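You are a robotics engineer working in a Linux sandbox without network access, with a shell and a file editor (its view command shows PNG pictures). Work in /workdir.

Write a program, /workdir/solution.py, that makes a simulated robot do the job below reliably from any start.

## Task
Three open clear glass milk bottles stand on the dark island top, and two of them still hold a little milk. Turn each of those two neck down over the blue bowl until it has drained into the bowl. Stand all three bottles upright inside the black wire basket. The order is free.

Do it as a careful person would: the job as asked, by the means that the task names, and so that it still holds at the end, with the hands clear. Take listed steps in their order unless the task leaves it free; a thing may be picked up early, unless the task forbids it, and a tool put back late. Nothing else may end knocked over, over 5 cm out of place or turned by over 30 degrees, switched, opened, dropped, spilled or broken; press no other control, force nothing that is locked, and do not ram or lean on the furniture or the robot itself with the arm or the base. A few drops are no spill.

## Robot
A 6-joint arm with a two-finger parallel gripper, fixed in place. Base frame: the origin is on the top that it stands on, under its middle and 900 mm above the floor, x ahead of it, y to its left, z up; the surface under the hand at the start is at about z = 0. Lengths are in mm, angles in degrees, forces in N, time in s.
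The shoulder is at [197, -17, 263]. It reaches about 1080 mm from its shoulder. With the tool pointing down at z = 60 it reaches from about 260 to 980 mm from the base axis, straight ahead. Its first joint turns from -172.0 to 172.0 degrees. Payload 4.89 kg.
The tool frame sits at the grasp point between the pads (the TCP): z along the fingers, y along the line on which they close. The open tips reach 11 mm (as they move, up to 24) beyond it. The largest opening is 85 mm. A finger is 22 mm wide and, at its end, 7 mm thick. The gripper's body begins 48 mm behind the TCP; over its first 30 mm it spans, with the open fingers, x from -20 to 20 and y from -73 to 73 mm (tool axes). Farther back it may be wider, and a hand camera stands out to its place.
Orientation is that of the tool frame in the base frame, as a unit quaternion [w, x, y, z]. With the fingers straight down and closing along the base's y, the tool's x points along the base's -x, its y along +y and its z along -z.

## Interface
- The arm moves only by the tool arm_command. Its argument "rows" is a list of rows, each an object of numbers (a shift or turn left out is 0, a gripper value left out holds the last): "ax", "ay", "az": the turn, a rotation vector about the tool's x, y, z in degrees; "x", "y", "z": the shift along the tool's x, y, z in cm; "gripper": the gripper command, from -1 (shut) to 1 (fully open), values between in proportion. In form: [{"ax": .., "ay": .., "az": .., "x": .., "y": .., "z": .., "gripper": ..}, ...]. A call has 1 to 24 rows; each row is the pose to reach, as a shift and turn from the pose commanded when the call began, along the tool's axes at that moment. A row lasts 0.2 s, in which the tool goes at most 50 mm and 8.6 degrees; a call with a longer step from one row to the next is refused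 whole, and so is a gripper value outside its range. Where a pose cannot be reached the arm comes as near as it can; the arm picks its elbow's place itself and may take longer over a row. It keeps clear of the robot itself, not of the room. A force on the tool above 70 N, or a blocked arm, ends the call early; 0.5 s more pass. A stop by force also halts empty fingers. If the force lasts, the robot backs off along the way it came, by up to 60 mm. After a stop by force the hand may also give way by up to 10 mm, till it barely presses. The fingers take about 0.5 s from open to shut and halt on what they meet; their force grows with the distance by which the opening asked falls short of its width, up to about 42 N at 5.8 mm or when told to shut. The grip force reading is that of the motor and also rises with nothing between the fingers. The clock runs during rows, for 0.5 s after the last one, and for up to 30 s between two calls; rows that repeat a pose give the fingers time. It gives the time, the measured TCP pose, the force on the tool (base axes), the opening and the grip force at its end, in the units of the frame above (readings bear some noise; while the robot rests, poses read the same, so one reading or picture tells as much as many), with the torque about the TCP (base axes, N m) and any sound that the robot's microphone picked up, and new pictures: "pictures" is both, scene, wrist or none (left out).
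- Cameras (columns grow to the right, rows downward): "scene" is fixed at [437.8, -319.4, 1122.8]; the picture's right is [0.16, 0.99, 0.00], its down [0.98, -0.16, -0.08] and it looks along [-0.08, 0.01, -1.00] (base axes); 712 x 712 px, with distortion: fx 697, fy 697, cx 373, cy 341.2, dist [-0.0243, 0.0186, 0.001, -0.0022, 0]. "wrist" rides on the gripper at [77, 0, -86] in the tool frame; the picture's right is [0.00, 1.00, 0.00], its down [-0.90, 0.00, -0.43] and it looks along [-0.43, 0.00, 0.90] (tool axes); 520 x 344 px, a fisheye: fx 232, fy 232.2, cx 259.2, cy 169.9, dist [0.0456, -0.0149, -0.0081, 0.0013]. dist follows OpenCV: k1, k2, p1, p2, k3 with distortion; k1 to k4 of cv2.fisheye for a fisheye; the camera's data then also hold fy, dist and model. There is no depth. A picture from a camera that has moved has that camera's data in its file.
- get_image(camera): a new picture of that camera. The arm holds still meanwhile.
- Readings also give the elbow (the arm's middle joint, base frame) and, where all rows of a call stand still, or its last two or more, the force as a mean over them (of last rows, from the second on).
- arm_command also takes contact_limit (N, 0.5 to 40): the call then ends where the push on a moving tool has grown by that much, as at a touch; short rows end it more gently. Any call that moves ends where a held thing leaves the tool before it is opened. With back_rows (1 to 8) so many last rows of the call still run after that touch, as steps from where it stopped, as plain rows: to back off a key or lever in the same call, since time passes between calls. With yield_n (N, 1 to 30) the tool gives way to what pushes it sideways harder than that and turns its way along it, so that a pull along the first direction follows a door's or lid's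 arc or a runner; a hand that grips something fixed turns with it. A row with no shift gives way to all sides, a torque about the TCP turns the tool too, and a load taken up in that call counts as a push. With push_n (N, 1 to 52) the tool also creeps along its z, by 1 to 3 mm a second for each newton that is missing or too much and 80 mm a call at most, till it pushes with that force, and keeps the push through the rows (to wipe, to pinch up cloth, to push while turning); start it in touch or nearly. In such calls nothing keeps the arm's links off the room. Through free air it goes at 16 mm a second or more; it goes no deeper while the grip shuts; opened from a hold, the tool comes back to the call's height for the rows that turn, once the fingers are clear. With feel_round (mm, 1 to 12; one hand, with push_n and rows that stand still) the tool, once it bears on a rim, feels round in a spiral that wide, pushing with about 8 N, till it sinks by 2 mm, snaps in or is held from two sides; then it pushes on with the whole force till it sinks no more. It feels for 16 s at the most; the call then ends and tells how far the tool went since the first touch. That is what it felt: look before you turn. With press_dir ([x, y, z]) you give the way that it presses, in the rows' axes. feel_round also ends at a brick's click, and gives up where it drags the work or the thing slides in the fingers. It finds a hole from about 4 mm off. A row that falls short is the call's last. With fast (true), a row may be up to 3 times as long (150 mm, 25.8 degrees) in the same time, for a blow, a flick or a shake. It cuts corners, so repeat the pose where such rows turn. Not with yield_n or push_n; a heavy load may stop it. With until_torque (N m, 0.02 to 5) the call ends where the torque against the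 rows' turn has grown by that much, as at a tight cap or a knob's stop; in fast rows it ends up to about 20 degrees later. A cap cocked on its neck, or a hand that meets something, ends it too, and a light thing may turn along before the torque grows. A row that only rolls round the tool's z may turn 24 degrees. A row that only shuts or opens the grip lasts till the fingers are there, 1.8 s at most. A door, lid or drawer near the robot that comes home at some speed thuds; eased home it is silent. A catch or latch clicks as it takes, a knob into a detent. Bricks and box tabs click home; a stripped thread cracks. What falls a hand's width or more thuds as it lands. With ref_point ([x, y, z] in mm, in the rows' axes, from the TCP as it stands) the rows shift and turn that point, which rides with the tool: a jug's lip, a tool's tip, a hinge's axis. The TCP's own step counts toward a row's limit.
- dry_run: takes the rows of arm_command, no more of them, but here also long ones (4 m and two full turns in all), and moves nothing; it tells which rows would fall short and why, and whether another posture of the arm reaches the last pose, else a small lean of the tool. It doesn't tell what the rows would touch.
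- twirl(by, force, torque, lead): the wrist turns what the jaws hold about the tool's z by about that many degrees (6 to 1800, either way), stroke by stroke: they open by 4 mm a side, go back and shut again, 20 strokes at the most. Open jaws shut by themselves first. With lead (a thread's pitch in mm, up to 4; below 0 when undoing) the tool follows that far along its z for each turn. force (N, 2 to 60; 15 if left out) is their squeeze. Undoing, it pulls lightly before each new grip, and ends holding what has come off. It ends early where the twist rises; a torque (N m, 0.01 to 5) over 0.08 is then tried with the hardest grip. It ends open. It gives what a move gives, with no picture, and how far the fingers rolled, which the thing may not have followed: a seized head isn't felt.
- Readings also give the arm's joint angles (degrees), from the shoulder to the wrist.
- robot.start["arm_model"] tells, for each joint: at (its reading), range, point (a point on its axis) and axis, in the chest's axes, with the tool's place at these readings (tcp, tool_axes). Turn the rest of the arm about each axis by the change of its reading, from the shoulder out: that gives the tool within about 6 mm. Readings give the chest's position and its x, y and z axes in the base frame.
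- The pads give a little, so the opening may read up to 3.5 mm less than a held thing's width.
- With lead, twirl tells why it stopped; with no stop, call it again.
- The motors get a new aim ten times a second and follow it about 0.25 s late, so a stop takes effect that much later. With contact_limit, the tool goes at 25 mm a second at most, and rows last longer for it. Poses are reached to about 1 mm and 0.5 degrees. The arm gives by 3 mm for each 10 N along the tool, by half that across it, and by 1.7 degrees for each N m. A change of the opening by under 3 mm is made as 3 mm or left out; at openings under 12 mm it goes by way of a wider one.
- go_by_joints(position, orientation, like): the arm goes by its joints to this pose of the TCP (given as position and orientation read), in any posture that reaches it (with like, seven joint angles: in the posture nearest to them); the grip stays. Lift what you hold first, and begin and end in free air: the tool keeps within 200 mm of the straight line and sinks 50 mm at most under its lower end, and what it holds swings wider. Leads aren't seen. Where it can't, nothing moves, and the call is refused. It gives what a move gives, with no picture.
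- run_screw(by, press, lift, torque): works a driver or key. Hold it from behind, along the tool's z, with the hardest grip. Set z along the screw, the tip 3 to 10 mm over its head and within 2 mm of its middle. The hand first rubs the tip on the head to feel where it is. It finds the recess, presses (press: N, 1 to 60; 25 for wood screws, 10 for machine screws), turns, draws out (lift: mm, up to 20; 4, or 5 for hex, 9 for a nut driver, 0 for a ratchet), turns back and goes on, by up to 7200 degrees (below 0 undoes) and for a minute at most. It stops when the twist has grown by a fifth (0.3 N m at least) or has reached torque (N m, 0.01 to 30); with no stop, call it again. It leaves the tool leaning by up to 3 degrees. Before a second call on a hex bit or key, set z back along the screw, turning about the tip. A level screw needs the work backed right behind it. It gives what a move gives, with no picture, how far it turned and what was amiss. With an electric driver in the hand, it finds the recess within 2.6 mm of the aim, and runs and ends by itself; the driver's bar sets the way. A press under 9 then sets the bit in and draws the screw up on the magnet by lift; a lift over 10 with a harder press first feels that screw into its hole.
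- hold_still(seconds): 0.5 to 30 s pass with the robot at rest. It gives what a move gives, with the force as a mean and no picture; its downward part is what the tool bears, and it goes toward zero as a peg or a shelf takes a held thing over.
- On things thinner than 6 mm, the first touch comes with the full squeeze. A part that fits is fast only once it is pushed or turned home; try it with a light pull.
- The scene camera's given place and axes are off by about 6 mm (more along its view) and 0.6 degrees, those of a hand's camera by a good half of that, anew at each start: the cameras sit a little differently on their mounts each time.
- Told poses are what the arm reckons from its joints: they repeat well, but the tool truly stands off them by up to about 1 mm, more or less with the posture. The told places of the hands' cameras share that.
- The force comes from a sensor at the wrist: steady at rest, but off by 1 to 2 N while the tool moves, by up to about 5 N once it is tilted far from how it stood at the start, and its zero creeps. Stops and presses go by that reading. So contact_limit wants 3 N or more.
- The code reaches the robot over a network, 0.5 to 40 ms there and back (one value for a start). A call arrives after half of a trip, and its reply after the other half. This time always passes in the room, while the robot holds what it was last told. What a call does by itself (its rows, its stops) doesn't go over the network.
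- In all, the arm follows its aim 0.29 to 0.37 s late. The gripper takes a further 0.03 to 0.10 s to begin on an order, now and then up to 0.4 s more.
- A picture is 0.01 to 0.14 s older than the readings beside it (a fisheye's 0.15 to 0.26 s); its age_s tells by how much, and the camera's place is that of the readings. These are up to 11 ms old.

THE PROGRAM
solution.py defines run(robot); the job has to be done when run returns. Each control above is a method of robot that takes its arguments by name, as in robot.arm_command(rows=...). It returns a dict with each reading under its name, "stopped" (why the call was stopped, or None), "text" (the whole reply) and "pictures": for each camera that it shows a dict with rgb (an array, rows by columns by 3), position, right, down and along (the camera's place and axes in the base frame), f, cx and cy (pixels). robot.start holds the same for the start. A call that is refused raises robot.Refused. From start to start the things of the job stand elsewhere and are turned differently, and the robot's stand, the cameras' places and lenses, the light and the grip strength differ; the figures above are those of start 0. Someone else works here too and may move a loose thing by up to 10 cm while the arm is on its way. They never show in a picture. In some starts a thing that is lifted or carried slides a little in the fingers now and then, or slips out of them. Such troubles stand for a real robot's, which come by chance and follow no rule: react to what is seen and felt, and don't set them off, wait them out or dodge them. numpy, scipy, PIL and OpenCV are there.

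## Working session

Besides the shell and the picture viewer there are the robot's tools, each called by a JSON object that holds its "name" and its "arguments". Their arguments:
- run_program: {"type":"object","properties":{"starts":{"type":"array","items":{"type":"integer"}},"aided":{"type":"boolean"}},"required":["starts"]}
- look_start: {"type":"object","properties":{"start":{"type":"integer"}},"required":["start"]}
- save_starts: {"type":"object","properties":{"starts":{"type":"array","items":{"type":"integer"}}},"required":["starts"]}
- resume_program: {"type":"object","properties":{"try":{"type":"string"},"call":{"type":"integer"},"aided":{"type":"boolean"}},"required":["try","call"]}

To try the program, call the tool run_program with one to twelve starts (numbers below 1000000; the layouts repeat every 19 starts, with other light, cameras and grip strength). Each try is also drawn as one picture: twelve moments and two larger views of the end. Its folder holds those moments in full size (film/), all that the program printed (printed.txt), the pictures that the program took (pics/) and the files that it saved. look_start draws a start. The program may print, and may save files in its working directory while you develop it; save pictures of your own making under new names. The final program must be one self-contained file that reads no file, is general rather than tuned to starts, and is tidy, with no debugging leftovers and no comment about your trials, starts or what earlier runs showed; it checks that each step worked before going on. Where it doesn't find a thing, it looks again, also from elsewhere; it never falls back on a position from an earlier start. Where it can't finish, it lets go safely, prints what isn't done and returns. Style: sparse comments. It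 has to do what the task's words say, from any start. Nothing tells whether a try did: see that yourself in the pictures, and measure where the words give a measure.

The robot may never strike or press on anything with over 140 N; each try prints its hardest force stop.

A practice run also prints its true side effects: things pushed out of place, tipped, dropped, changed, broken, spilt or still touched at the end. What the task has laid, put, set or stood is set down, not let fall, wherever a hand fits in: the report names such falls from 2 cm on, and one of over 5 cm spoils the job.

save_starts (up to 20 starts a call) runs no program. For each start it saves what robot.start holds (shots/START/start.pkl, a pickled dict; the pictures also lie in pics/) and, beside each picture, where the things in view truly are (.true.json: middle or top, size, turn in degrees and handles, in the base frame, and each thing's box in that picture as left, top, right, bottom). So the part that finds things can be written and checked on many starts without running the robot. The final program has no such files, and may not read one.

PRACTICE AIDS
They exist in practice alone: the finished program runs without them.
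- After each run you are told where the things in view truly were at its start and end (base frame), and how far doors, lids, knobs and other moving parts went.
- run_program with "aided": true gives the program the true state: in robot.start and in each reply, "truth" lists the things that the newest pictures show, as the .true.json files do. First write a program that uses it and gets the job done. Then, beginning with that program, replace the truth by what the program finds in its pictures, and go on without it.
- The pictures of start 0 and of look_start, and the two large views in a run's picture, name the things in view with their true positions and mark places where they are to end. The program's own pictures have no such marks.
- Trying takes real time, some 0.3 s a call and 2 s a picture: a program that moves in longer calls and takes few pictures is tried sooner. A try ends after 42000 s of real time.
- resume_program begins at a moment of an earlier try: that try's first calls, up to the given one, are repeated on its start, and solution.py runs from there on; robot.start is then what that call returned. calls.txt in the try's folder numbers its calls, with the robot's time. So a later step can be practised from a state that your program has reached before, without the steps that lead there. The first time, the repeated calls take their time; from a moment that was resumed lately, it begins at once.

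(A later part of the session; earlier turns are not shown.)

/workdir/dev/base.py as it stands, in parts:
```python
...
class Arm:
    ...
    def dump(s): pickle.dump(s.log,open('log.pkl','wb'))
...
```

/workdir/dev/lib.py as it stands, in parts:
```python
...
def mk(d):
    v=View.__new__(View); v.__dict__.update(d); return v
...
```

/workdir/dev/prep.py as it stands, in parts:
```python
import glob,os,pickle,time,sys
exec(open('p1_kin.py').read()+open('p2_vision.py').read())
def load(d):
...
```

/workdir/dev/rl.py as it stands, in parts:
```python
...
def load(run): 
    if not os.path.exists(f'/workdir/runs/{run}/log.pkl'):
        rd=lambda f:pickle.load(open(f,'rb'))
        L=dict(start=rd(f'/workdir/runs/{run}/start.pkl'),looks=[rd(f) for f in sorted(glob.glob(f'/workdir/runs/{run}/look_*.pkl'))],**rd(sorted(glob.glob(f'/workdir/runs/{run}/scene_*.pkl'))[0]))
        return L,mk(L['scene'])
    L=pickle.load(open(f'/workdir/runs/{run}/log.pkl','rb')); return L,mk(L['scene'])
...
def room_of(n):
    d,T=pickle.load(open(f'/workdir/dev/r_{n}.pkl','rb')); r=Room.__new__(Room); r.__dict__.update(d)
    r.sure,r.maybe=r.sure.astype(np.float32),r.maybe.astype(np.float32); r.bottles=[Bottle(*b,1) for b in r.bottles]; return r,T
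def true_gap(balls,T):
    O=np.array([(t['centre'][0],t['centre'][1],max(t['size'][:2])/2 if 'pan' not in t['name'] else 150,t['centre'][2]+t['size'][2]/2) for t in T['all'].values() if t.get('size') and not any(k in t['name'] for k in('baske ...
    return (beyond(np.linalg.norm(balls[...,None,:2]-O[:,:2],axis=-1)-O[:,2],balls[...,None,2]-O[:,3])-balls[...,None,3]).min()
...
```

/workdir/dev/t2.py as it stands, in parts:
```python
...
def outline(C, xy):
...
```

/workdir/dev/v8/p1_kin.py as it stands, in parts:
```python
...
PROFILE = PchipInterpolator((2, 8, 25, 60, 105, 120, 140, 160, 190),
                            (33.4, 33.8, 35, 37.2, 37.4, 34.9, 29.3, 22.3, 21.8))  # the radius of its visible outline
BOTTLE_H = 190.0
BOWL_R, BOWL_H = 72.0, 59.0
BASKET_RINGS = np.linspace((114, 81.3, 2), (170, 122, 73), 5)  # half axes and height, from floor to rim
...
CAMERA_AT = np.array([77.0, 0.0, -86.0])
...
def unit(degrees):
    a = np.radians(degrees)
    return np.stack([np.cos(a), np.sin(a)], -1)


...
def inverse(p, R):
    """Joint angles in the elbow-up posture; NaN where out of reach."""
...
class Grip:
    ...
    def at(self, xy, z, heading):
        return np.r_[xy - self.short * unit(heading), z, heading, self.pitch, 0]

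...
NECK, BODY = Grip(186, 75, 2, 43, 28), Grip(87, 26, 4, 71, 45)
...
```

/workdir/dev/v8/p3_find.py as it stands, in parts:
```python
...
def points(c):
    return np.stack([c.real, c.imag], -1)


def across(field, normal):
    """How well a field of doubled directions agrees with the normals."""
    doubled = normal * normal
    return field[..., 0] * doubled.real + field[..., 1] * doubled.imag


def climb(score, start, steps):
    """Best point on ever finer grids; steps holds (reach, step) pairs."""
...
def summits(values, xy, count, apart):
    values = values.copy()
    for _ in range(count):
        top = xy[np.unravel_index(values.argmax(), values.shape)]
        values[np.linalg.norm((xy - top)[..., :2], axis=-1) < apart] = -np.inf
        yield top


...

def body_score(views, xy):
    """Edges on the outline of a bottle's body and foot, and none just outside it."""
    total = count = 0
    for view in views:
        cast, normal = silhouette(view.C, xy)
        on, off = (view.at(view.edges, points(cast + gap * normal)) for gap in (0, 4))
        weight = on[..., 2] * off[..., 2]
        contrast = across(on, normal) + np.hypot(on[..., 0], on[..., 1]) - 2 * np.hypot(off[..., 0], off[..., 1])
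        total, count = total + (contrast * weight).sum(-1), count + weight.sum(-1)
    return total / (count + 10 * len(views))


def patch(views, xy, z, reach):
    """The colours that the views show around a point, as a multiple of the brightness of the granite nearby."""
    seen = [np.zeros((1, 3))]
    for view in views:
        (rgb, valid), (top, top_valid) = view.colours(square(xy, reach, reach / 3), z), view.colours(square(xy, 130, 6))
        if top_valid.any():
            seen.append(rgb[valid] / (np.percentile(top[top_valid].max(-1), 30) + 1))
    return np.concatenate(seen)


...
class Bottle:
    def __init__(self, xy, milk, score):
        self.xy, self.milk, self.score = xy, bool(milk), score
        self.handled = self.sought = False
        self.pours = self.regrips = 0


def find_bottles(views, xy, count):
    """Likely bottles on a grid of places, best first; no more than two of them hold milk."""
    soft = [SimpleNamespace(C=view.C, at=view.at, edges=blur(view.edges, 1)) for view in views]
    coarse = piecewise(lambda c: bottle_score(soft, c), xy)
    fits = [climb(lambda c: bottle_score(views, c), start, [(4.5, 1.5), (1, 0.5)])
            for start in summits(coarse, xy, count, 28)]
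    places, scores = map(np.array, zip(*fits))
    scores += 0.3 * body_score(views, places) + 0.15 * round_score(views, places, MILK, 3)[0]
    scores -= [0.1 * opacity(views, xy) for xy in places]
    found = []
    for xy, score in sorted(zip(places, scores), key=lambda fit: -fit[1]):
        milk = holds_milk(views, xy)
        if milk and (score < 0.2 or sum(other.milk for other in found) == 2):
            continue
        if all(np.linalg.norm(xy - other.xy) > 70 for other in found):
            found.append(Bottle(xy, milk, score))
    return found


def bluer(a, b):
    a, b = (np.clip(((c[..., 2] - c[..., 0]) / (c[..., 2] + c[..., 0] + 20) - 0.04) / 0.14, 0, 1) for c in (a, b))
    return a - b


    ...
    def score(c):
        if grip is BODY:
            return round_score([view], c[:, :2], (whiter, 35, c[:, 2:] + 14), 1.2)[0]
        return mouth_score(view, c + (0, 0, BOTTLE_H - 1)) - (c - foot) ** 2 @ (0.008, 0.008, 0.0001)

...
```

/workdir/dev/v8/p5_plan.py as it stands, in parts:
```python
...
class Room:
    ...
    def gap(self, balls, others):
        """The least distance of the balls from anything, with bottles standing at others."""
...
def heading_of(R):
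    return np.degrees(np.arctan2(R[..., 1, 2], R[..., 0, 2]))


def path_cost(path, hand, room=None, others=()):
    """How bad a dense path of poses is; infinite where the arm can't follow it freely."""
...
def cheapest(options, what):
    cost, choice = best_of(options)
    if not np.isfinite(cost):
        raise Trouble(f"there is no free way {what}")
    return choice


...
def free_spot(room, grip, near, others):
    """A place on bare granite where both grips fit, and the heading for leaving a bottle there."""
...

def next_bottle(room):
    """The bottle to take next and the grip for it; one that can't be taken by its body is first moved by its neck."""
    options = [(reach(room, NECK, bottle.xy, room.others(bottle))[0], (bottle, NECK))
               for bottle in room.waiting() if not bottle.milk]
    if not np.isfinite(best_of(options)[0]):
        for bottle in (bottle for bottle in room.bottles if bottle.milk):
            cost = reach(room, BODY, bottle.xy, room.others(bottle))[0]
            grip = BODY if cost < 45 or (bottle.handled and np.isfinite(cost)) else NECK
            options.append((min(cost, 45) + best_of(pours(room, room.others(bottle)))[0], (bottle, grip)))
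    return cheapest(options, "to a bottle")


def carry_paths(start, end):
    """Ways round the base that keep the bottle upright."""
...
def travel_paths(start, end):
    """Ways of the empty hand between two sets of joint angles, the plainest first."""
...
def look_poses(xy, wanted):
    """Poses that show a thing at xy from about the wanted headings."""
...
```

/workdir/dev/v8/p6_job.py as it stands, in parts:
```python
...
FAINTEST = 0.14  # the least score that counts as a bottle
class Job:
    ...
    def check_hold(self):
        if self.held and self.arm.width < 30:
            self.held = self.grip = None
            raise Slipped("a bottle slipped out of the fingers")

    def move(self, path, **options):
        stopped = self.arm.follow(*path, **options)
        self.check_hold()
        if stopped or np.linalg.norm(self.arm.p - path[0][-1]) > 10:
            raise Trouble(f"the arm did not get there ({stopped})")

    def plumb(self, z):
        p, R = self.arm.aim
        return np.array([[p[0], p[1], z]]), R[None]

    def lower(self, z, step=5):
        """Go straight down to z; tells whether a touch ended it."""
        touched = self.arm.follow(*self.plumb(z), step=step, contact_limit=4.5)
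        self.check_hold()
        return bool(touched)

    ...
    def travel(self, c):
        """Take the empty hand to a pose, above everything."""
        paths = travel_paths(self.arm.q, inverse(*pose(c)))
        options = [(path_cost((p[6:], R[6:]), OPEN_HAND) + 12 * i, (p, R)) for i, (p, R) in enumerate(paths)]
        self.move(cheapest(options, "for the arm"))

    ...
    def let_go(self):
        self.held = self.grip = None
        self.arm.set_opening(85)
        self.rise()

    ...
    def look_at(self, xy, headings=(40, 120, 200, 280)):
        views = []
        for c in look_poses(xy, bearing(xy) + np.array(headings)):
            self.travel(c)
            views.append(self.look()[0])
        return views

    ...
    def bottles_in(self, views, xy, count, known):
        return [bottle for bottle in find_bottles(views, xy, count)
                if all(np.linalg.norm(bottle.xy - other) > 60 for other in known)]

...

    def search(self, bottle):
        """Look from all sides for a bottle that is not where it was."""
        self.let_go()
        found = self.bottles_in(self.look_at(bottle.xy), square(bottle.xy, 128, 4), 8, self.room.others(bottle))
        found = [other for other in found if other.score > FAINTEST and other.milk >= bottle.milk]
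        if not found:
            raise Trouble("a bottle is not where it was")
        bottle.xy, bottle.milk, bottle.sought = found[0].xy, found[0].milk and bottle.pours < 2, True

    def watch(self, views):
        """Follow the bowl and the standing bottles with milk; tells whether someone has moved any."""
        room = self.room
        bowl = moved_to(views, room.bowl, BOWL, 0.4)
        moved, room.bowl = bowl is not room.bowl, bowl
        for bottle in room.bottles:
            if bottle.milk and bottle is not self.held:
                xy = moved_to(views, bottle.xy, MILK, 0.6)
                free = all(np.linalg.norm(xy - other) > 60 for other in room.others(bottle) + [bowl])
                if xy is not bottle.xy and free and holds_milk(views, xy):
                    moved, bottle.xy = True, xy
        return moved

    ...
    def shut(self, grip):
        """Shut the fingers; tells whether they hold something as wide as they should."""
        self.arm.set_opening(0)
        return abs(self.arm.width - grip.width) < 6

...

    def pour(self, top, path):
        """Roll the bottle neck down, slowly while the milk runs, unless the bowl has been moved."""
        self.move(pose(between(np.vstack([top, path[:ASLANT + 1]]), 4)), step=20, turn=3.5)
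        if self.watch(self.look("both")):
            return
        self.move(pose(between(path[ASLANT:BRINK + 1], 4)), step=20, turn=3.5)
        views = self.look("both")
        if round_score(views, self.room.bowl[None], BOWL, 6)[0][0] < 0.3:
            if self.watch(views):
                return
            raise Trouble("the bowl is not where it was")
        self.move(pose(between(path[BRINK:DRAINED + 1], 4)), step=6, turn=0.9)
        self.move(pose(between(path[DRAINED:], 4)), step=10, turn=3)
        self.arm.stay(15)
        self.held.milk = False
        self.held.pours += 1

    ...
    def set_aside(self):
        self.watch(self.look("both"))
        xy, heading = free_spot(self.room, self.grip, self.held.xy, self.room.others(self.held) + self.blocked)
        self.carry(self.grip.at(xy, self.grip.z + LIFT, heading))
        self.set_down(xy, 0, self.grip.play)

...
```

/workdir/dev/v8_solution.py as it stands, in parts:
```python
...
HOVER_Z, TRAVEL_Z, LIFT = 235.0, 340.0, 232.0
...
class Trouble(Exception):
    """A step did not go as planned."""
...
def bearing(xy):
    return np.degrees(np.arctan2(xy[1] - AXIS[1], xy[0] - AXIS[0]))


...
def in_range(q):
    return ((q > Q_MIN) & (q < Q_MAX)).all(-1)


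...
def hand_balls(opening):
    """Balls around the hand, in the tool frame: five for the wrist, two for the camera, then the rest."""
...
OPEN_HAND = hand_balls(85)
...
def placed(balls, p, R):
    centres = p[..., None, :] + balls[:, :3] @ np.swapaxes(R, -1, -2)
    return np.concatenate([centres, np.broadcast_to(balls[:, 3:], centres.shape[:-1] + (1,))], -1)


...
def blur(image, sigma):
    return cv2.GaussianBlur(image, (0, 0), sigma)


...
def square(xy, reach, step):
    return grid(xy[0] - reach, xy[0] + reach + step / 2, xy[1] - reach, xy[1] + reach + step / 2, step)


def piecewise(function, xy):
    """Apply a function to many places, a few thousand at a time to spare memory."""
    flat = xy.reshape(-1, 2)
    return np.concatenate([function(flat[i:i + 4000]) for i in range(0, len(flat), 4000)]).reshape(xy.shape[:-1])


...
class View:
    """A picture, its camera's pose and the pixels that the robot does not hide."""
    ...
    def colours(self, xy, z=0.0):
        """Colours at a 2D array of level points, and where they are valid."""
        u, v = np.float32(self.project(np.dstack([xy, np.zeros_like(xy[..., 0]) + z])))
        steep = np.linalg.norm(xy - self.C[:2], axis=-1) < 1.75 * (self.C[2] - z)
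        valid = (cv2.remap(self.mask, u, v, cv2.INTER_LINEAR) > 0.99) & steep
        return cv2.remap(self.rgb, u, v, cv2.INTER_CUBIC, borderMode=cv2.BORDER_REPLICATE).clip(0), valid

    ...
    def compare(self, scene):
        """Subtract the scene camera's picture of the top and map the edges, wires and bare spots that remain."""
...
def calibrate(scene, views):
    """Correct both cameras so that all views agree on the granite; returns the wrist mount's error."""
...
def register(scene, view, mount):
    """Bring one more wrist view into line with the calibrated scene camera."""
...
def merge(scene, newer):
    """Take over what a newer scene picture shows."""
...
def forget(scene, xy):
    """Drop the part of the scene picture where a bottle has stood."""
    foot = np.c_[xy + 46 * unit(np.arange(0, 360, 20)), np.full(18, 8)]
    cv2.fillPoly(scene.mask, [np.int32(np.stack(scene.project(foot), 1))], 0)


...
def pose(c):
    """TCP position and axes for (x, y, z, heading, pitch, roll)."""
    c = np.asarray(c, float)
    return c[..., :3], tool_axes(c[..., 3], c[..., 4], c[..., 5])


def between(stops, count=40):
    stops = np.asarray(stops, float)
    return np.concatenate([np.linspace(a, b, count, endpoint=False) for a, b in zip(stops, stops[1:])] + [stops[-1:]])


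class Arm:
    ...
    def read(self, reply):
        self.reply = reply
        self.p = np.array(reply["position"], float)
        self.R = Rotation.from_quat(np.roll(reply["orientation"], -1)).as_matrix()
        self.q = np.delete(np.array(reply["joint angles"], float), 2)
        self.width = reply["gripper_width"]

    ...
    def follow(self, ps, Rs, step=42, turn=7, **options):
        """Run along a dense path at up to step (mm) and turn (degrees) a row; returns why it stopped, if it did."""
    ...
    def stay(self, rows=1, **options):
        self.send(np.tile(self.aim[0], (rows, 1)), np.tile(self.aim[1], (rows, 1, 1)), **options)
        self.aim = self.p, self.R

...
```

```bash
cd /workdir/dev; ls -t *.py | head -12; cat lib.py; cat $(ls -t t*.py | head -1); cat rl.py; cat moves.py; python3 - <<'E'
import pickle
s=pickle.load(open('/workdir/runs/020_start4/start.pkl','rb'))
print([ (j['range']) for j in s['arm_model']['joints']] if 'joints' in s['arm_model'] else s['arm_model'])
E
```

```text
v8_solution.py
strip.py
p3_find.py
ends.py
t59.py
t31.py
p6_job.py
t58.py
t57.py
t56.py
t55.py
t54.py
import glob,os,pickle,time,sys
exec(''.join(open(f).read() for f in sorted(glob.glob('/workdir/dev/p[0-9]_*.py'))))
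def mk(d):
    v=View.__new__(View); v.__dict__.update(d); return v
def cache(n,compare=True):
    s,W,T=pickle.load(open(f'/workdir/dev/c_{n}.pkl','rb')); s=mk(s); W=[(g,mk(v)) for g,v in W]
    if compare:
        for g,v in W: v.compare(s)
    return s,W,T
from rl import *
import json
d='../runs/021_start59/pics/'
def pic(n,k):
    p=json.load(open(f'{d}{n:03}_{k}.json')); p['rgb']=cv2.imread(f'{d}{n:03}_{k}.png')[...,::-1].copy(); return p
CAM=np.array([[0,1,0],[-.9,0,-.43],[-.43,0,.9]]).T; CAM=Rotation.from_matrix(CAM).as_matrix()
def qn(n):
    p=pic(n,'wrist'); R=Rotation.from_matrix(np.stack([p['right'],p['down'],p['along']],1)).as_matrix()@CAM.T
    return inverse(np.array(p['position'])-R@CAMERA_AT,R)
sc=View(pic(0,'scene'),qn(0)); V=[View(pic(n,'wrist'),qn(n)) for n in(2,4,6,9,12,16,20,22,25,29,32,34)]
for n in(2,4,29,34): merge(sc,View(pic(n,'scene'),qn(n)))
mount=calibrate(sc,V)
for v in V: v.compare(sc)
bk,fit=find_basket(V); print(bk,fit); del V
G={52:NECK,83:BODY,87:BODY,89:BODY,98:BODY,122:NECK,150:BODY,153:BODY,155:BODY,163:BODY,186:NECK}
ims=[]
for n in sorted(list(G)+[55,58,125,128,188]):
    if n in G: merge(sc,View(pic(n,'scene'),qn(n),G[n])); continue
    v=View(pic(n,'wrist'),qn(n),NECK); register(sc,v,mount); v.compare(sc)
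    here=climb(lambda c:basket_score([v],c),bk,[(3,1.5)]); fits=basket_fits([v],square(bk,310,3),5)
    print(n,'%.3f'%here[1],here[0]-bk,[(f[0]-bk,'%.3f'%f[1]) for f in fits])
    g=np.float32(square(v.behind(bk[:2],40),260,1)); rgb=np.uint8(np.clip((v.colours(g)[0]/255)**.6*255,0,255))
    e=v.at(v.wires,g); m=np.dstack([np.uint8(np.clip(np.hypot(e[...,0],e[...,1])*255,0,255))]*3); m[e[...,2]<=0]=(0,0,90)
    if n>100: ims.append(np.vstack([rgb,m]))
cv2.imwrite('a.png',np.hstack(ims)[...,::-1])
from lib import *
np.set_printoptions(precision=1,suppress=True,linewidth=200,legacy='1.25')
def load(run): 
    if not os.path.exists(f'/workdir/runs/{run}/log.pkl'):
        rd=lambda f:pickle.load(open(f,'rb'))
        L=dict(start=rd(f'/workdir/runs/{run}/start.pkl'),looks=[rd(f) for f in sorted(glob.glob(f'/workdir/runs/{run}/look_*.pkl'))],**rd(sorted(glob.glob(f'/workdir/runs/{run}/scene_*.pkl'))[0]))
        return L,mk(L['scene'])
    L=pickle.load(open(f'/workdir/runs/{run}/log.pkl','rb')); return L,mk(L['scene'])
def qof(r): return np.delete(np.array(r['joint angles'],float),2)
def view(l,sc=None):
    r=l['reply']; v=View(r["pictures"]["wrist"],qof(r),{True:NECK,"neck":NECK,"body":BODY}.get(l["held"])); v.C,v.R=l['pose']
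    if sc is not None: v.compare(sc)
    return v
def toolpose(r): return np.array(r['position'],float),Rotation.from_quat(np.roll(r['orientation'],-1)).as_matrix()
def truth(r,name='bottle'): return [t for t in r.get('truth',[]) if name in t['name']]
def room_of(n):
    d,T=pickle.load(open(f'/workdir/dev/r_{n}.pkl','rb')); r=Room.__new__(Room); r.__dict__.update(d)
    r.sure,r.maybe=r.sure.astype(np.float32),r.maybe.astype(np.float32); r.bottles=[Bottle(*b,1) for b in r.bottles]; return r,T
def true_gap(balls,T):
    O=np.array([(t['centre'][0],t['centre'][1],max(t['size'][:2])/2 if 'pan' not in t['name'] else 150,t['centre'][2]+t['size'][2]/2) for t in T['all'].values() if t.get('size') and not any(k in t['name'] for k in('basket','bottle','soup'))])
    return (beyond(np.linalg.norm(balls[...,None,:2]-O[:,:2],axis=-1)-O[:,2],balls[...,None,2]-O[:,3])-balls[...,None,3]).min()
def allballs(path,hand): 
    P=pose(path); return np.concatenate([arm_balls(inverse(*P))[:,19:],placed(hand,*P)],1)
def closes(*files):
    D=sum((pickle.load(open(f,'rb')) for f in files),[])
    for d in D:
        v=d['v']=mk(d['v']); v.rgb=np.float32(v.rgb); v.mask=np.float32(v.mask)
    return D
def surveyed(name):
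    """scene, views, true bottles, bowl, basket"""
    if name.isdigit():
        s,W,T=cache(int(name),False); V=[v for g,v in W if g=='survey']; ts=list(T['all'].values())
    else:
        L,s=load(name); ls=[l for l in L['looks'] if l['tag'] in('survey','look_over')]
        k=max(i for i,l in enumerate(L['looks']) if i<30 and l in ls[:12]) if 0 else None
        ls=ls[-12:] if name.startswith('015') else ls[:12]
        V=[View(l['reply']['pictures']['wrist'],qof(l['reply'])) for l in ls]
        s=View(L['start']['pictures']['scene'],qof(L['start']))
        for l in ls:
            if 'scene' in l['reply']['pictures']: merge(s,View(l['reply']['pictures']['scene'],qof(l['reply'])))
        calibrate(s,V); ts=[t for l in ls+[dict(reply=L['start'])] for t in l['reply'].get('truth',[])]
    for v in V: v.compare(s)
    get=lambda k:np.unique([list(t['centre'][:2])+[t.get('yaw',0)] for t in ts if k in t['name'] and 'centre' in t],axis=0)
    return s,V,get('bottle'),get('soup'),get('basket')

_rng, _count, _plan = None, {}, set()
def _shift(room, xy, radius, own):
    for k in range(600):
        p = xy + _rng.uniform(35, 100) * unit(_rng.uniform(0, 360))
        g = lookup(np.float32(room.granite), *((p[None] - AREA[::2]) / room.CELL).T)[0]
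        others = [b.xy for b in room.bottles if b is not own]
        if g > radius * (1 - k / 900) and all(np.linalg.norm(p - o) > radius + 42 for o in others) and room.off_basket(p) > radius and (own is None or np.linalg.norm(p - room.bowl) > radius + 78):
            return p
    return xy
def _event(job, name, bottle=None):
    global _rng
    if _rng is None:
        k = int(abs(job.room.bowl[0] + job.room.bottles[0].xy[1]) * 2); _rng = np.random.default_rng(k)
        kinds = ["empty1", "milk1", "drained1", "drained2", "milk2", "bowl1", "bowl2", "late1", "late2", "basket1", "basket2", "basket3"]
        _plan.update(_rng.choice(kinds, 4, replace=False)); note("PLAN", sorted(map(str, _plan)))
    key = (name, id(bottle))
    if key in _count: return
    _count[key] = 1; name += str(sum(k[0] == name for k in _count))
    if name not in _plan: return
    room = job.room
    if name[:4] in ("bowl", "late"):
        old, room.bowl = room.bowl, _shift(room, room.bowl, 70, None); note("FAKE", name, old, room.bowl)
        return name
    if name[:4] == "bask":
        old = room.basket; d = _rng.uniform(25, 70) * unit(bearing(old) + 180 + _rng.uniform(-70, 70))
        room.move_basket(old + np.r_[d, 0]); note("FAKE", name, old, room.basket)
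    else:
        old, bottle.xy = bottle.xy, _shift(room, bottle.xy, 42, bottle); note("FAKE", name, old, bottle.xy)
_pick, _drain, _stand, _watch, _skip = Job.pick, Job.drain, Job.stand_in_basket, Job.watch, [0]
def _p(self, bottle, grip):
    _event(self, "milk" if bottle.milk else "drained" if bottle.pours else "empty", bottle); return _pick(self, bottle, grip)
def _d(self):
    if not _event(self, "bowl", self.held) and _event(self, "late", self.held): _skip[0] = 1
    return _drain(self)
def _s(self):
    _event(self, "basket", self.held); return _stand(self)
def _w(self, views):
    if _skip[0]: _skip[0] = 0; return False
    return _watch(self, views)
Job.pick, Job.drain, Job.stand_in_basket, Job.watch = _p, _d, _s, _w
{'at': [-24.11, 1.65, 0.0, 91.87, 93.55, 90.01, -24.11], 'range': [[-170.0, 170.0], [-95.0, 112.0], [0.0, 0.0], [2.0, 164.0], [-66.0, 273.0], [-170.0, 170.0], [-175.0, 175.0]], 'point': [[60.0, 0.0, 0.0], [116.4, 126.0, 0.0], [116.4, 126.0, 0.0], [74.0, 1.4, 424.9], [431.2, -158.5, 400.8], [483.0, -42.6, 400.8], [574.4, -83.4, 300.9]], 'axis': [[0.0, 0.0, 1.0], [0.4086, 0.9127, 0.0], [0.0, 0.0, 0.0], [0.4086, 0.9127, 0.0], [-0.4086, -0.9127, 0.0], [-0.9127, 0.4086, -0.0006], [0.0005, -0.0003, -1.0]], 'slides': [False, False, False, False, False, False, False], 'tcp': [574.4, -83.5, 158.8], 'tool_axes': [[-1.0, 0.0001, -0.0005], [0.0001, 1.0, -0.0003], [0.0005, -0.0003, -1.0]]}
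```

```bash
cd /workdir/dev; python3 - <<'E'
s=open('p3_find.py').read()
old=s[s.index("def body_score(views, xy):"):s.index("def patch(views")]
new='''def lying_silhouette(C, poses):
    """The same for a whole bottle that lies with its grip at (x, y) and its neck toward a heading."""
    s = np.arange(2, BOTTLE_H, 3.0)
    r, slope = PROFILE(s), PROFILE(s, 1)
    place, ahead = poses[:, :1] + 1j * poses[:, 1:2], np.exp(1j * np.radians(poses[:, 2:]))
    eye = (complex(*C[:2]) - place) / ahead + BODY.z
    across_eye = eye.imag + 1j * (C[2] - LYING_Z)
    turn = np.arccos(np.clip((r + slope * (eye.real - s)) / np.abs(across_eye), -1, 1))
    out = np.exp(1j * (np.angle(across_eye) + turn * np.resize([1, -1], len(s))))
    cast = eye + (s + 1j * r * out.real - eye) * C[2] / (C[2] - LYING_Z - r * out.imag)
    normal = 1j * out.real - slope
    return place + (cast - BODY.z) * ahead, ahead * normal / np.abs(normal)


def body_score(views, xy, outline=silhouette):
    """Edges on the outline of a bottle's body, and none just outside it."""
    total = count = 0
    for view in views:
        cast, normal = outline(view.C, xy)
        on, off = (view.at(view.edges, points(cast + gap * normal)) for gap in (0, 4))
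        weight = on[..., 2] * off[..., 2]
        contrast = across(on, normal) + np.hypot(on[..., 0], on[..., 1]) - 2 * np.hypot(off[..., 0], off[..., 1])
        total, count = total + (contrast * weight).sum(-1), count + weight.sum(-1)
    return total / (count + 10 * len(views))


'''
open('p3_find.py','w').write(s.replace(old,new))
s=open('p1_kin.py').read()
s=s.replace("BOTTLE_H = 190.0\n","BOTTLE_H, LYING_Z = 190.0, 35.0  # its height, and that of its axis when it lies\n")
open('p1_kin.py','w').write(s)
E
cat > t60.py <<'E'
from rl import *
import json
d='../runs/022_start67/pics/'
def pic(n,k):
    p=json.load(open(f'{d}{n:03}_{k}.json')); p['rgb']=cv2.imread(f'{d}{n:03}_{k}.png')[...,::-1].copy(); return p
CAM=np.array([[0,1,0],[-.9,0,-.43],[-.43,0,.9]]).T; CAM=Rotation.from_matrix(CAM).as_matrix()
def qn(n):
    p=pic(n,'wrist'); R=Rotation.from_matrix(np.stack([p['right'],p['down'],p['along']],1)).as_matrix()@CAM.T
    return inverse(np.array(p['position'])-R@CAMERA_AT,R)
sc=View(pic(0,'scene'),qn(0)); V=[View(pic(n,'wrist'),qn(n)) for n in(3,5,7,10,13,17,21,23,26,30,33,35)]
for n in(3,5,30,35): merge(sc,View(pic(n,'scene'),qn(n)))
mount=calibrate(sc,V)
G={53:(NECK,(530,-80)),84:(BODY,(420,-144)),88:(BODY,None),90:(BODY,None),100:(BODY,None),124:(NECK,(420,-144)),151:(BODY,(480,-282)),155:(BODY,None),157:(BODY,None),166:(BODY,None)}
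for n,(g,xy) in G.items():
    if xy: forget(sc,np.array(xy,float))
    merge(sc,View(pic(n,'scene'),qn(n),g))
out={}
for n in (178,182,184,187,189,202,205,212,217,219,221,223):
    v=View(pic(n,'wrist'),qn(n)); register(sc,v,mount); v.compare(sc); out[n]=v.__dict__
pickle.dump((sc.__dict__,out),open('s67.pkl','wb'))
E
python3 t60.py; cat > t61.py <<'E'
from rl import *
sc,W=pickle.load(open('s67.pkl','rb')); sc=mk(sc); W={k:mk(v) for k,v in W.items()}
V=[W[n] for n in (217,219,221,223)]
f=lambda c: body_score(V,c,lying_silhouette)
for y0 in (49,229):
    print(climb(f,np.array([556,-173,y0]),[((16,16,12),(2,2,2)),(1.5,.5)]))
p,s=climb(f,np.array([556,-173,49]),[((16,16,12),(2,2,2)),(1.5,.5)])
a=unit(p[2]); b=unit(p[2]+90)
print('along',np.round(f(np.array([p+np.r_[a*t,0] for t in range(-30,31,5)]))*100))
print('side',np.round(f(np.array([p+np.r_[b*t,0] for t in range(-8,9,1)]))*100))
print('yaw',np.round(f(np.array([p+np.r_[0,0,t] for t in range(-8,9,1)]))*100))
ims=[]
for v in V:
    g=np.float32(square(p[:2],190,1)); rgb=np.uint8(np.clip((v.colours(g)[0]/255)**.6*255,0,255))
    e=v.at(v.edges,g); m=np.dstack([np.uint8(np.clip(np.hypot(e[...,0],e[...,1])*255,0,255))]*3); m[e[...,2]<=0]=(0,0,90)
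    c,_=lying_silhouette(v.C,p[None]); 
    for q in points(c[0])-g[0,0]: m[int(round(q[0])),int(round(q[1]))]=(255,0,0)
    ims.append(np.vstack([rgb,m]))
cv2.imwrite('a.png',np.hstack(ims)[...,::-1])
print([(b.xy,'%.3f'%b.score) for b in find_bottles(V,square(np.array([482,-278.]),128,4),8)])
E
python3 t61.py
```

```text
(array([ 546.5, -182.5,   47. ]), 0.26067738181169403)
(array([ 550.5, -178. ,  236. ]), 0.056025201734929246)
along [ 4. 10. 12.  8. 16. 24. 26. 24. 21. 19. 15. 11. 11.]
side [-18. -16. -20. -23. -21.  -7.  10.  21.  26.  23.  14.   4.  -7. -14. -20. -22. -24.]
yaw [-13.  -6.  -3.   3.  10.   9.  14.  23.  26.  21.  14.  10.   5.   3.  -1.  -5.  -8.]
[(array([ 609. , -261.5]), '0.036'), (array([ 538., -281.]), '-0.010'), (array([ 585.5, -361. ]), '-0.013'), (array([ 520.5, -399. ]), '-0.100')]
```

View /workdir/dev/a.png

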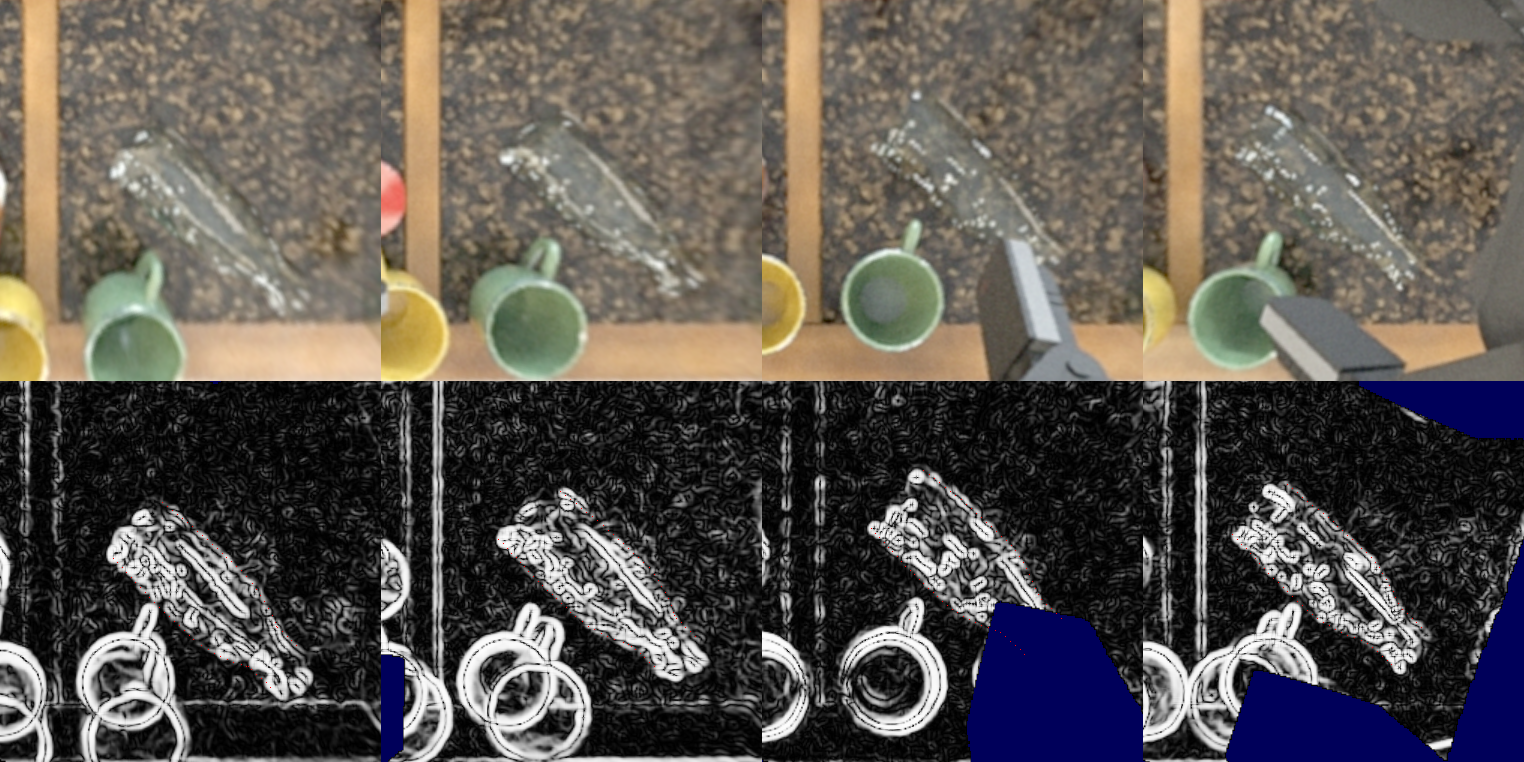

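```bash
cd /workdir/dev; python3 - <<'E'
s=open('p3_find.py').read()
s=s.replace('''def find_bottles(views, xy, count):
    """Likely bottles on a grid of places, best first; no more than two of them hold milk."""
    soft = [SimpleNamespace(C=view.C, at=view.at, edges=blur(view.edges, 1)) for view in views]
''','''def softened(views):
    return [SimpleNamespace(C=view.C, at=view.at, edges=blur(view.edges, 1)) for view in views]


def find_bottles(views, xy, count):
    """Likely bottles on a grid of places, best first; no more than two of them hold milk."""
    soft = softened(views)
''')
s=s.replace('''def bluer(a, b):''','''def find_lying(views, xy):
    """The likeliest pose of a bottle that lies at one of some places, and its score."""
    soft, headings = softened(views), np.arange(0, 360, 5)
    coarse = np.stack([piecewise(lambda c: body_score(soft, np.c_[c, np.full(len(c), heading)], lying_silhouette), xy)
                       for heading in headings], -1)
    starts = summits(coarse.max(-1), np.c_[xy, headings[coarse.argmax(-1)]], 16, 15)
    return max((climb(lambda c: body_score(views, c, lying_silhouette), start, [((12, 12, 6), 1.5), (1, 0.5)])
                for start in starts), key=lambda fit: fit[1])


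def bluer(a, b):''')
open('p3_find.py','w').write(s)
E
cat > t62.py <<'E'
from rl import *
sc,W=pickle.load(open('s67.pkl','rb')); sc=mk(sc); W={k:mk(v) for k,v in W.items()}
for ns in ((217,219,221,223),(182,184,187,189)):
    V=[W[n] for n in ns]
    xy=square(np.array([482,-278.]),240,5).reshape(-1,2); xy=xy[np.linalg.norm(xy-(482,-278),axis=1)<240]
    t=time.time(); print(len(xy),find_lying(V,xy),time.time()-t)
E
python3 t62.py; grep -c "> search" ../runs/019*/notes.txt ../runs/020*/notes.txt
```

```text
7209 (array([ 546.5, -182.5,   47. ]), 0.26067738181169403) 15.074069261550903
7209 (array([ 324.5, -334.5,   90.5]), 0.040432388185597995) 15.66527509689331
../runs/019_start1/notes.txt:0
../runs/019_start12/notes.txt:1
../runs/019_start14/notes.txt:1
../runs/019_start16/notes.txt:2
../runs/019_start2/notes.txt:0
../runs/019_start4/notes.txt:0
../runs/019_start5/notes.txt:0
../runs/019_start9/notes.txt:3
../runs/020_start10/notes.txt:0
../runs/020_start13/notes.txt:2
../runs/020_start15/notes.txt:1
../runs/020_start16/notes.txt:2
../runs/020_start17/notes.txt:1
../runs/020_start18/notes.txt:0
../runs/020_start4/notes.txt:1
../runs/020_start9/notes.txt:0
```

```bash
cd /workdir/dev; python3 - <<'E'
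s=open('p5_plan.py').read()
s=s.replace('''def next_bottle(room):''','''def righting(room, lying, others):
    """The pose above a lying bottle, and a path from there that turns the held bottle upright."""
    top = np.r_[lying[:2], TRAVEL_Z, lying[2], BODY.pitch + 90, 0]
    down = between([top, np.r_[top[:2], LYING_Z + BODY.short, top[3:]]], 20)
    cost = path_cost(pose(down), hand_balls(65), room, others)
    options = []
    for turn in range(-330, 331, 15):
        end = BODY.at(lying[:2], BODY.z + LIFT, lying[2] + turn)
        path = pose(between([top, np.r_[top[:4], 90, 0], np.r_[top[:3], end[3], 90, 0], end], 20))
        options.append((cost + path_cost(path, BODY.balls, room, others) + 0.03 * abs(turn), (top, path)))
    return cheapest(options, "to a fallen bottle")


def next_bottle(room):''')
open('p5_plan.py','w').write(s)

s=open('p6_job.py').read()
old=s[s.index("    def search(self, bottle):"):s.index("    def watch(self, views):")]
new='''    def search(self, bottle):
        """Look from all sides for a bottle that is not where it was; one that has fallen is stood up again."""
        self.let_go()
        views, others = self.look_at(bottle.xy), self.room.others(bottle)
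        found = self.bottles_in(views, square(bottle.xy, 128, 4), 8, others)
        found = [other for other in found if other.score > FAINTEST and other.milk >= bottle.milk]
        if found:
            bottle.xy, bottle.milk, bottle.sought = found[0].xy, found[0].milk and bottle.pours < 2, True
            return
        lying, _ = find_lying(views, square(bottle.xy, 220, 5))
        lying, score = find_lying(views + self.look_at(lying[:2]), square(lying, 30, 5))
        if score < 0.1 or bottle.rightings > 3:
            raise Trouble("a bottle is not where it was")
        self.stand_up(bottle, lying)

'''
s=s.replace(old,new)
s=s.replace('''    def pour(self, top, path):''','''    def stand_up(self, bottle, lying):
        """Take a lying bottle by its body, turn it upright and stand it on the top."""
        top, upright = righting(self.room, lying, self.room.others(bottle))
        bottle.xy, bottle.handled, bottle.rightings = lying[:2], True, bottle.rightings + 1
        self.travel(top)
        self.move(self.plumb(HOVER_Z), step=25)
        if self.lower(LYING_Z + BODY.short) or not self.shut(BODY):
            return self.search(bottle)
        self.held, self.grip = bottle, BODY
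        try:
            self.move(pose([top]), step=15)
        except Slipped:
            return self.search(bottle)
        self.move(upright, step=25, turn=5)
        self.set_aside()

    def pour(self, top, path):''')
s=s.replace('''        stopped = self.arm.follow(*path, **options)
        self.check_hold()
        if stopped or''','''        stopped = self.arm.follow(*path, **options)
        if stopped:
            self.arm.stay()
        self.check_hold()
        if stopped or''')
open('p6_job.py','w').write(s)

s=open('p3_find.py').read()
s=s.replace("self.pours = self.regrips = 0","self.pours = self.regrips = self.rightings = 0")
s=s.replace('''    """The likeliest pose of a bottle that lies at one of some places, and its score."""''','''    """The likeliest pose of a lying bottle on a grid of places, and its score."""''')
s=s.replace("np.c_[xy, headings[coarse.argmax(-1)]]","np.dstack([xy, headings[coarse.argmax(-1)]])")
open('p3_find.py','w').write(s)
E
cat > t63.py <<'E'
from rl import *
rng=np.random.default_rng(0); from collections import Counter; cnt=Counter()
for n in range(19,38):
    room,T=room_of(n)
    for k in range(8):
        b=room.bottles[k%3]; oth=room.others(b)
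        for _ in range(100):
            d=rng.uniform(0,360); xy=b.xy+rng.uniform(100,150)*unit(d); yaw=d+rng.uniform(-25,25)
            z=np.arange(20,185,20.); balls=np.c_[xy+np.outer(z-87,unit(yaw)),35+0*z,PROFILE(z)-8]
            if room.gap(balls,oth)>0 and true_gap(balls,T)>0: break
        else: cnt['nolie']+=1; continue
        ly=np.r_[xy,yaw]; t=time.time()
        try: top,path=righting(room,ly,oth)
        except Trouble as e:
            top=np.r_[ly[:2],TRAVEL_Z,ly[2],116,0]; take=np.r_[ly[:2],39,ly[2],116,0]; q=inverse(*pose([top,take]))
            why='range' if not in_range(q).all() else 'gap' if not np.isfinite(path_cost(pose(between([top,take],20)),hand_balls(65),room,oth)) else 'turn'
            cnt[why]+=1; print(n,why,ly,q[1] if why=='range' else ('%.0f true %.0f'%(room.gap(placed(hand_balls(65),*pose(take)),oth),true_gap(placed(OPEN_HAND,*pose(take)),T)))); continue
        try:
            p,R=path[0][-1],path[1][-1]; here=np.r_[p,heading_of(R),26,0]
            spot,h=free_spot(room,BODY,xy,oth)
            cheapest([(path_cost(pa,BODY.balls,room,oth),pa) for pa in carry_paths(here,BODY.at(spot,BODY.z+LIFT,h))],'carry')
            q0=inverse(*pose(look_poses(xy,bearing(xy)+np.array((40,120,200,280)))[-1]))
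            cheapest([(path_cost((p[6:],R[6:]),OPEN_HAND),0) for p,R in travel_paths(q0,inverse(*pose(top)))],'travel')
            cnt['ok']+=1
        except Trouble as e: cnt[str(e)]+=1; print(n,e,ly)
print(cnt)
E
time python3 t63.py
```

```text
19 range [ 288.9 -229.7  211.4] [ -89.1   17.7  153.4  157.1   67.8 -123.3]
19 gap [ 466.  -196.4   68.1] -31 true 66
19 range [ 259.  -258.6  199.1] [ -97.    18.2  154.7  160.8   66.8 -118.6]
19 gap [ 473.7 -163.8   87.2] -31 true 95
20 gap [331.8 268.1  65.6] 1 true 72
20 gap [590.4  27.9 310.3] -1 true 0
20 gap [430.2 156.5 258.5] -27 true 117
20 gap [316.3 323.   56.6] -7 true 37
20 range [377.7  90.  220.1] [-29.1  39.2 166.7 215.7  65.8 -67.1]
20 gap [387.8 224.5 140.5] -4 true 128
21 range [ 441.6 -206.   316.9] [-45.7  30.6 116.4 121.   91.1 177.6]
21 gap [ 476.7 -240.5  218.8] -12 true 53
21 gap [ 486.2 -108.7  -11.9] -7 true 61
21 range [ 348.  -273.   148.8] [-75.   36.1 156.1 211.6  72.3 -40.8]
21 range [ 436.7 -201.3  312.1] [ -46.7   29.8  117.8  121.7   89.5 -178.9]
21 gap [ 331.2 -434.4  211.8] 2 true 135
22 gap [ 258.4 -306.9  209.8] 18 true 208
22 range [ 242.9 -252.4  192.8] [-101.8   17.8  158.4  164.8   66.5 -116.9]
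22 gap [ 574.7 -195.3  207.7] 2 true -11
23 range [444.5 -17.2 134.1] [-14.3  36.2 152.2 210.9 103.3  28.9]
23 gap [ 487.  -302.2   67.5] -1 true 19
23 gap [ 518.3 -255.2  239.1] -5 true 12
23 range [434.6 -59.5 170.8] [-38.3  40.1 158.9 222.1  77.7 -26.6]
23 gap [ 492.9 -275.1   71.2] -10 true 29
23 gap [ 517.3 -272.2  234. ] -16 true 8
23 range [446.2 -63.1 183.7] [-41.7  36.2 157.  212.2  71.8 -42.3]
23 gap [ 496.7 -320.6   49.8] -2 true 8
24 gap [ 465.2 -234.8   95.4] -49 true 90
24 gap [ 525.1 -223.3  263.7] -14 true 33
25 range [ 304.3 -142.6  186.1] [-88.3  40.5 173.3 211.7  64.1 -94.8]
25 range [577.9 -86.7 331.6] [ -25.    38.5  100.4  112.9   88.5 -176.9]
25 gap [ 606.3 -106.2  311.5] -16 true 5
25 gap [ 514.5 -124.5  364.1] 2 true 38
25 range [ 336.7 -209.   184. ] [-80.8  27.4 160.6 190.6  64.1 -84.2]
26 range [ 371.7 -177.3  210.2] [ -71.2   22.   153.5  170.    64.6 -102.7]
26 gap [ 493.8 -145.   218.7] -29 true 49
26 gap [ 426.7 -174.6  276.5] -23 true 80
26 gap [ 458.4 -155.   191.3] -4 true 95
26 range [ 350.4 -115.7  202.9] [-71.8  26.  165.3 189.   64.1 -95.2]
26 gap [ 416.6 -154.3  111.8] -24 true 112
27 range [ 313.9 -296.3  121.8] [-74.1  39.5 156.6 221.2  83.1 -14.4]
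27 range [430.7 -70.8 183.6] [-45.4  37.  159.3 214.   70.7 -46. ]
27 range [438.5 -95.4 142.5] [-32.9  38.9 154.8 219.7  92.    4.1]
27 gap [ 268.6 -349.6  175.5] 18 true 230
27 range [ 410.3 -140.9  201.4] [-61.2  26.9 155.1 185.6  64.2 -81.8]
27 range [ 315.3 -289.9  115.6] [-70.8  39.9 156.4 222.2  87.2  -5.7]
28 range [417.8 -72.4 174.5] [-44.9  41.1 161.5 223.2  73.8 -36.5]
28 range [ 377.3 -228.7  139.4] [-62.   39.3 156.7 220.4  80.8 -19.4]
28 gap [ 538.7 -125.1  150.6] -36 true 60
28 range [424.9 -86.6 214.1] [-53.1  25.6 154.5 181.5  64.  -86.9]
28 gap [ 324.1 -376.   232.9] -0 true 131
28 range [ 368.4 -222.2  131.1] [-59.6  40.7 157.7 224.   85.3  -9.6]
29 range [ 505.1 -210.   312. ] [ -42.3   35.3  106.9  116.3   87.5 -174.9]
29 gap [ 546.  -192.    65.3] -15 true -18
29 range [396.2 -44.6 185.5] [-47.8  44.2 165.9 226.4  69.4 -50.3]
29 range [ 385.4 -220.   125.4] [-53.8  39.  154.8 219.8  90.3   0.7]
29 range [403.8 -42.5 138.8] [-24.4  42.3 159.8 227.1  97.3  15.2]
29 range [ 314.6 -136.8  152.8] [-76.   98.3 175.3 291.4  70.8 -45.7]
29 range [ 379.6 -244.8  155. ] [-68.4  35.7 155.2 210.4  72.5 -40.3]
30 gap [522.6 -54.3 116. ] 7 true 25
30 range [ 460.9 -155.6  320. ] [ -39.5   30.1  117.3  121.4   89.8 -179.6]
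30 gap [ 475.  -242.    66.8] 3 true 33
30 gap [ 471.8 -234.9   79.3] 18 true 45
31 range [ 263.6 -281.9  192.8] [ -96.5   20.2  153.   164.    65.6 -111.3]
31 gap [ 440.3 -241.2   85.2] -28 true 73
31 range [ 304.6 -109.7   94.5] [-35.5  45.2 165.9 228.5 109.6  47. ]
31 gap [ 523.9 -243.8   61.7] -4 true -10
31 range [427.5 -88.  171.3] [-44.8  39.5 159.3 220.3  75.  -33.3]
31 gap [ 489.6 -165.1   12. ] -26 true 58
31 gap [ 446.8 -250.3   99.8] -33 true 74
32 gap [ 399.6 -308.9  172.4] 18 true 124
32 range [ 387.4 -122.4  185.8] [-62.2  34.8 163.  208.1  66.  -65.8]
32 gap [ 558.8 -213.1   51.7] -35 true -11
32 gap [ 431.4 -209.2  241.6] 2 true 89
32 gap [ 460.9 -197.8   98.7] -26 true 87
33 range [ 377.2 -203.4  302.7] [ -54.4   25.4  126.6  126.1   88.7 -177.4]
33 range [ 543.3 -118.7  336.9] [-28.3  36.3 104.8 115.2  92.3 175.3]
33 gap [579.5 -83.4 146.6] 18 true 25
33 range [ 292.9 -201.   281.9] [ -69.8   19.2  139.2  132.6   86.4 -172.6]
33 gap [ 520.7 -130.4  368. ] 0 true 29
33 gap [596.1 -70.  138.9] -8 true -2
34 range [ 434.1 -122.8  321.5] [ -38.2   27.   123.5  124.5   89.9 -179.7]
34 gap [ 557.2 -144.2   76.8] -19 true 18
34 gap [ 453.8 -183.8  239. ] -49 true 78
34 range [ 363.4 -220.2  171.1] [-73.8  32.7 158.6 202.9  66.6 -62.5]
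34 range [ 561.  -139.3  325. ] [ -31.3   38.   101.4  113.5   88.4 -176.7]
34 range [ 279.2 -165.5  217.1] [ -89.9   14.   161.5  159.1   69.5 -129.9]
34 range [ 382.7 -227.2  172.3] [-70.5  31.9 155.3 199.7  67.  -60.3]
35 gap [590.2 -77.9 178. ] -23 true 137
35 gap [597.8 174.8 215.2] 18 true 54
36 gap [ 487.4 -129.5   26.2] 1 true 11
36 gap [ 527.8 -207.8  217.1] -1 true 41
36 gap [ 491.6 -189.4  342.1] -2 true 47
37 gap [618.   31.  264.9] -49 true 76
37 gap [491.8  80.9 226.5] -4 true 52
Counter({'ok': 55, 'gap': 52, 'range': 43, 'nolie': 2})
real	0m37.301s
user	0m37.009s
sys	0m0.144s
```

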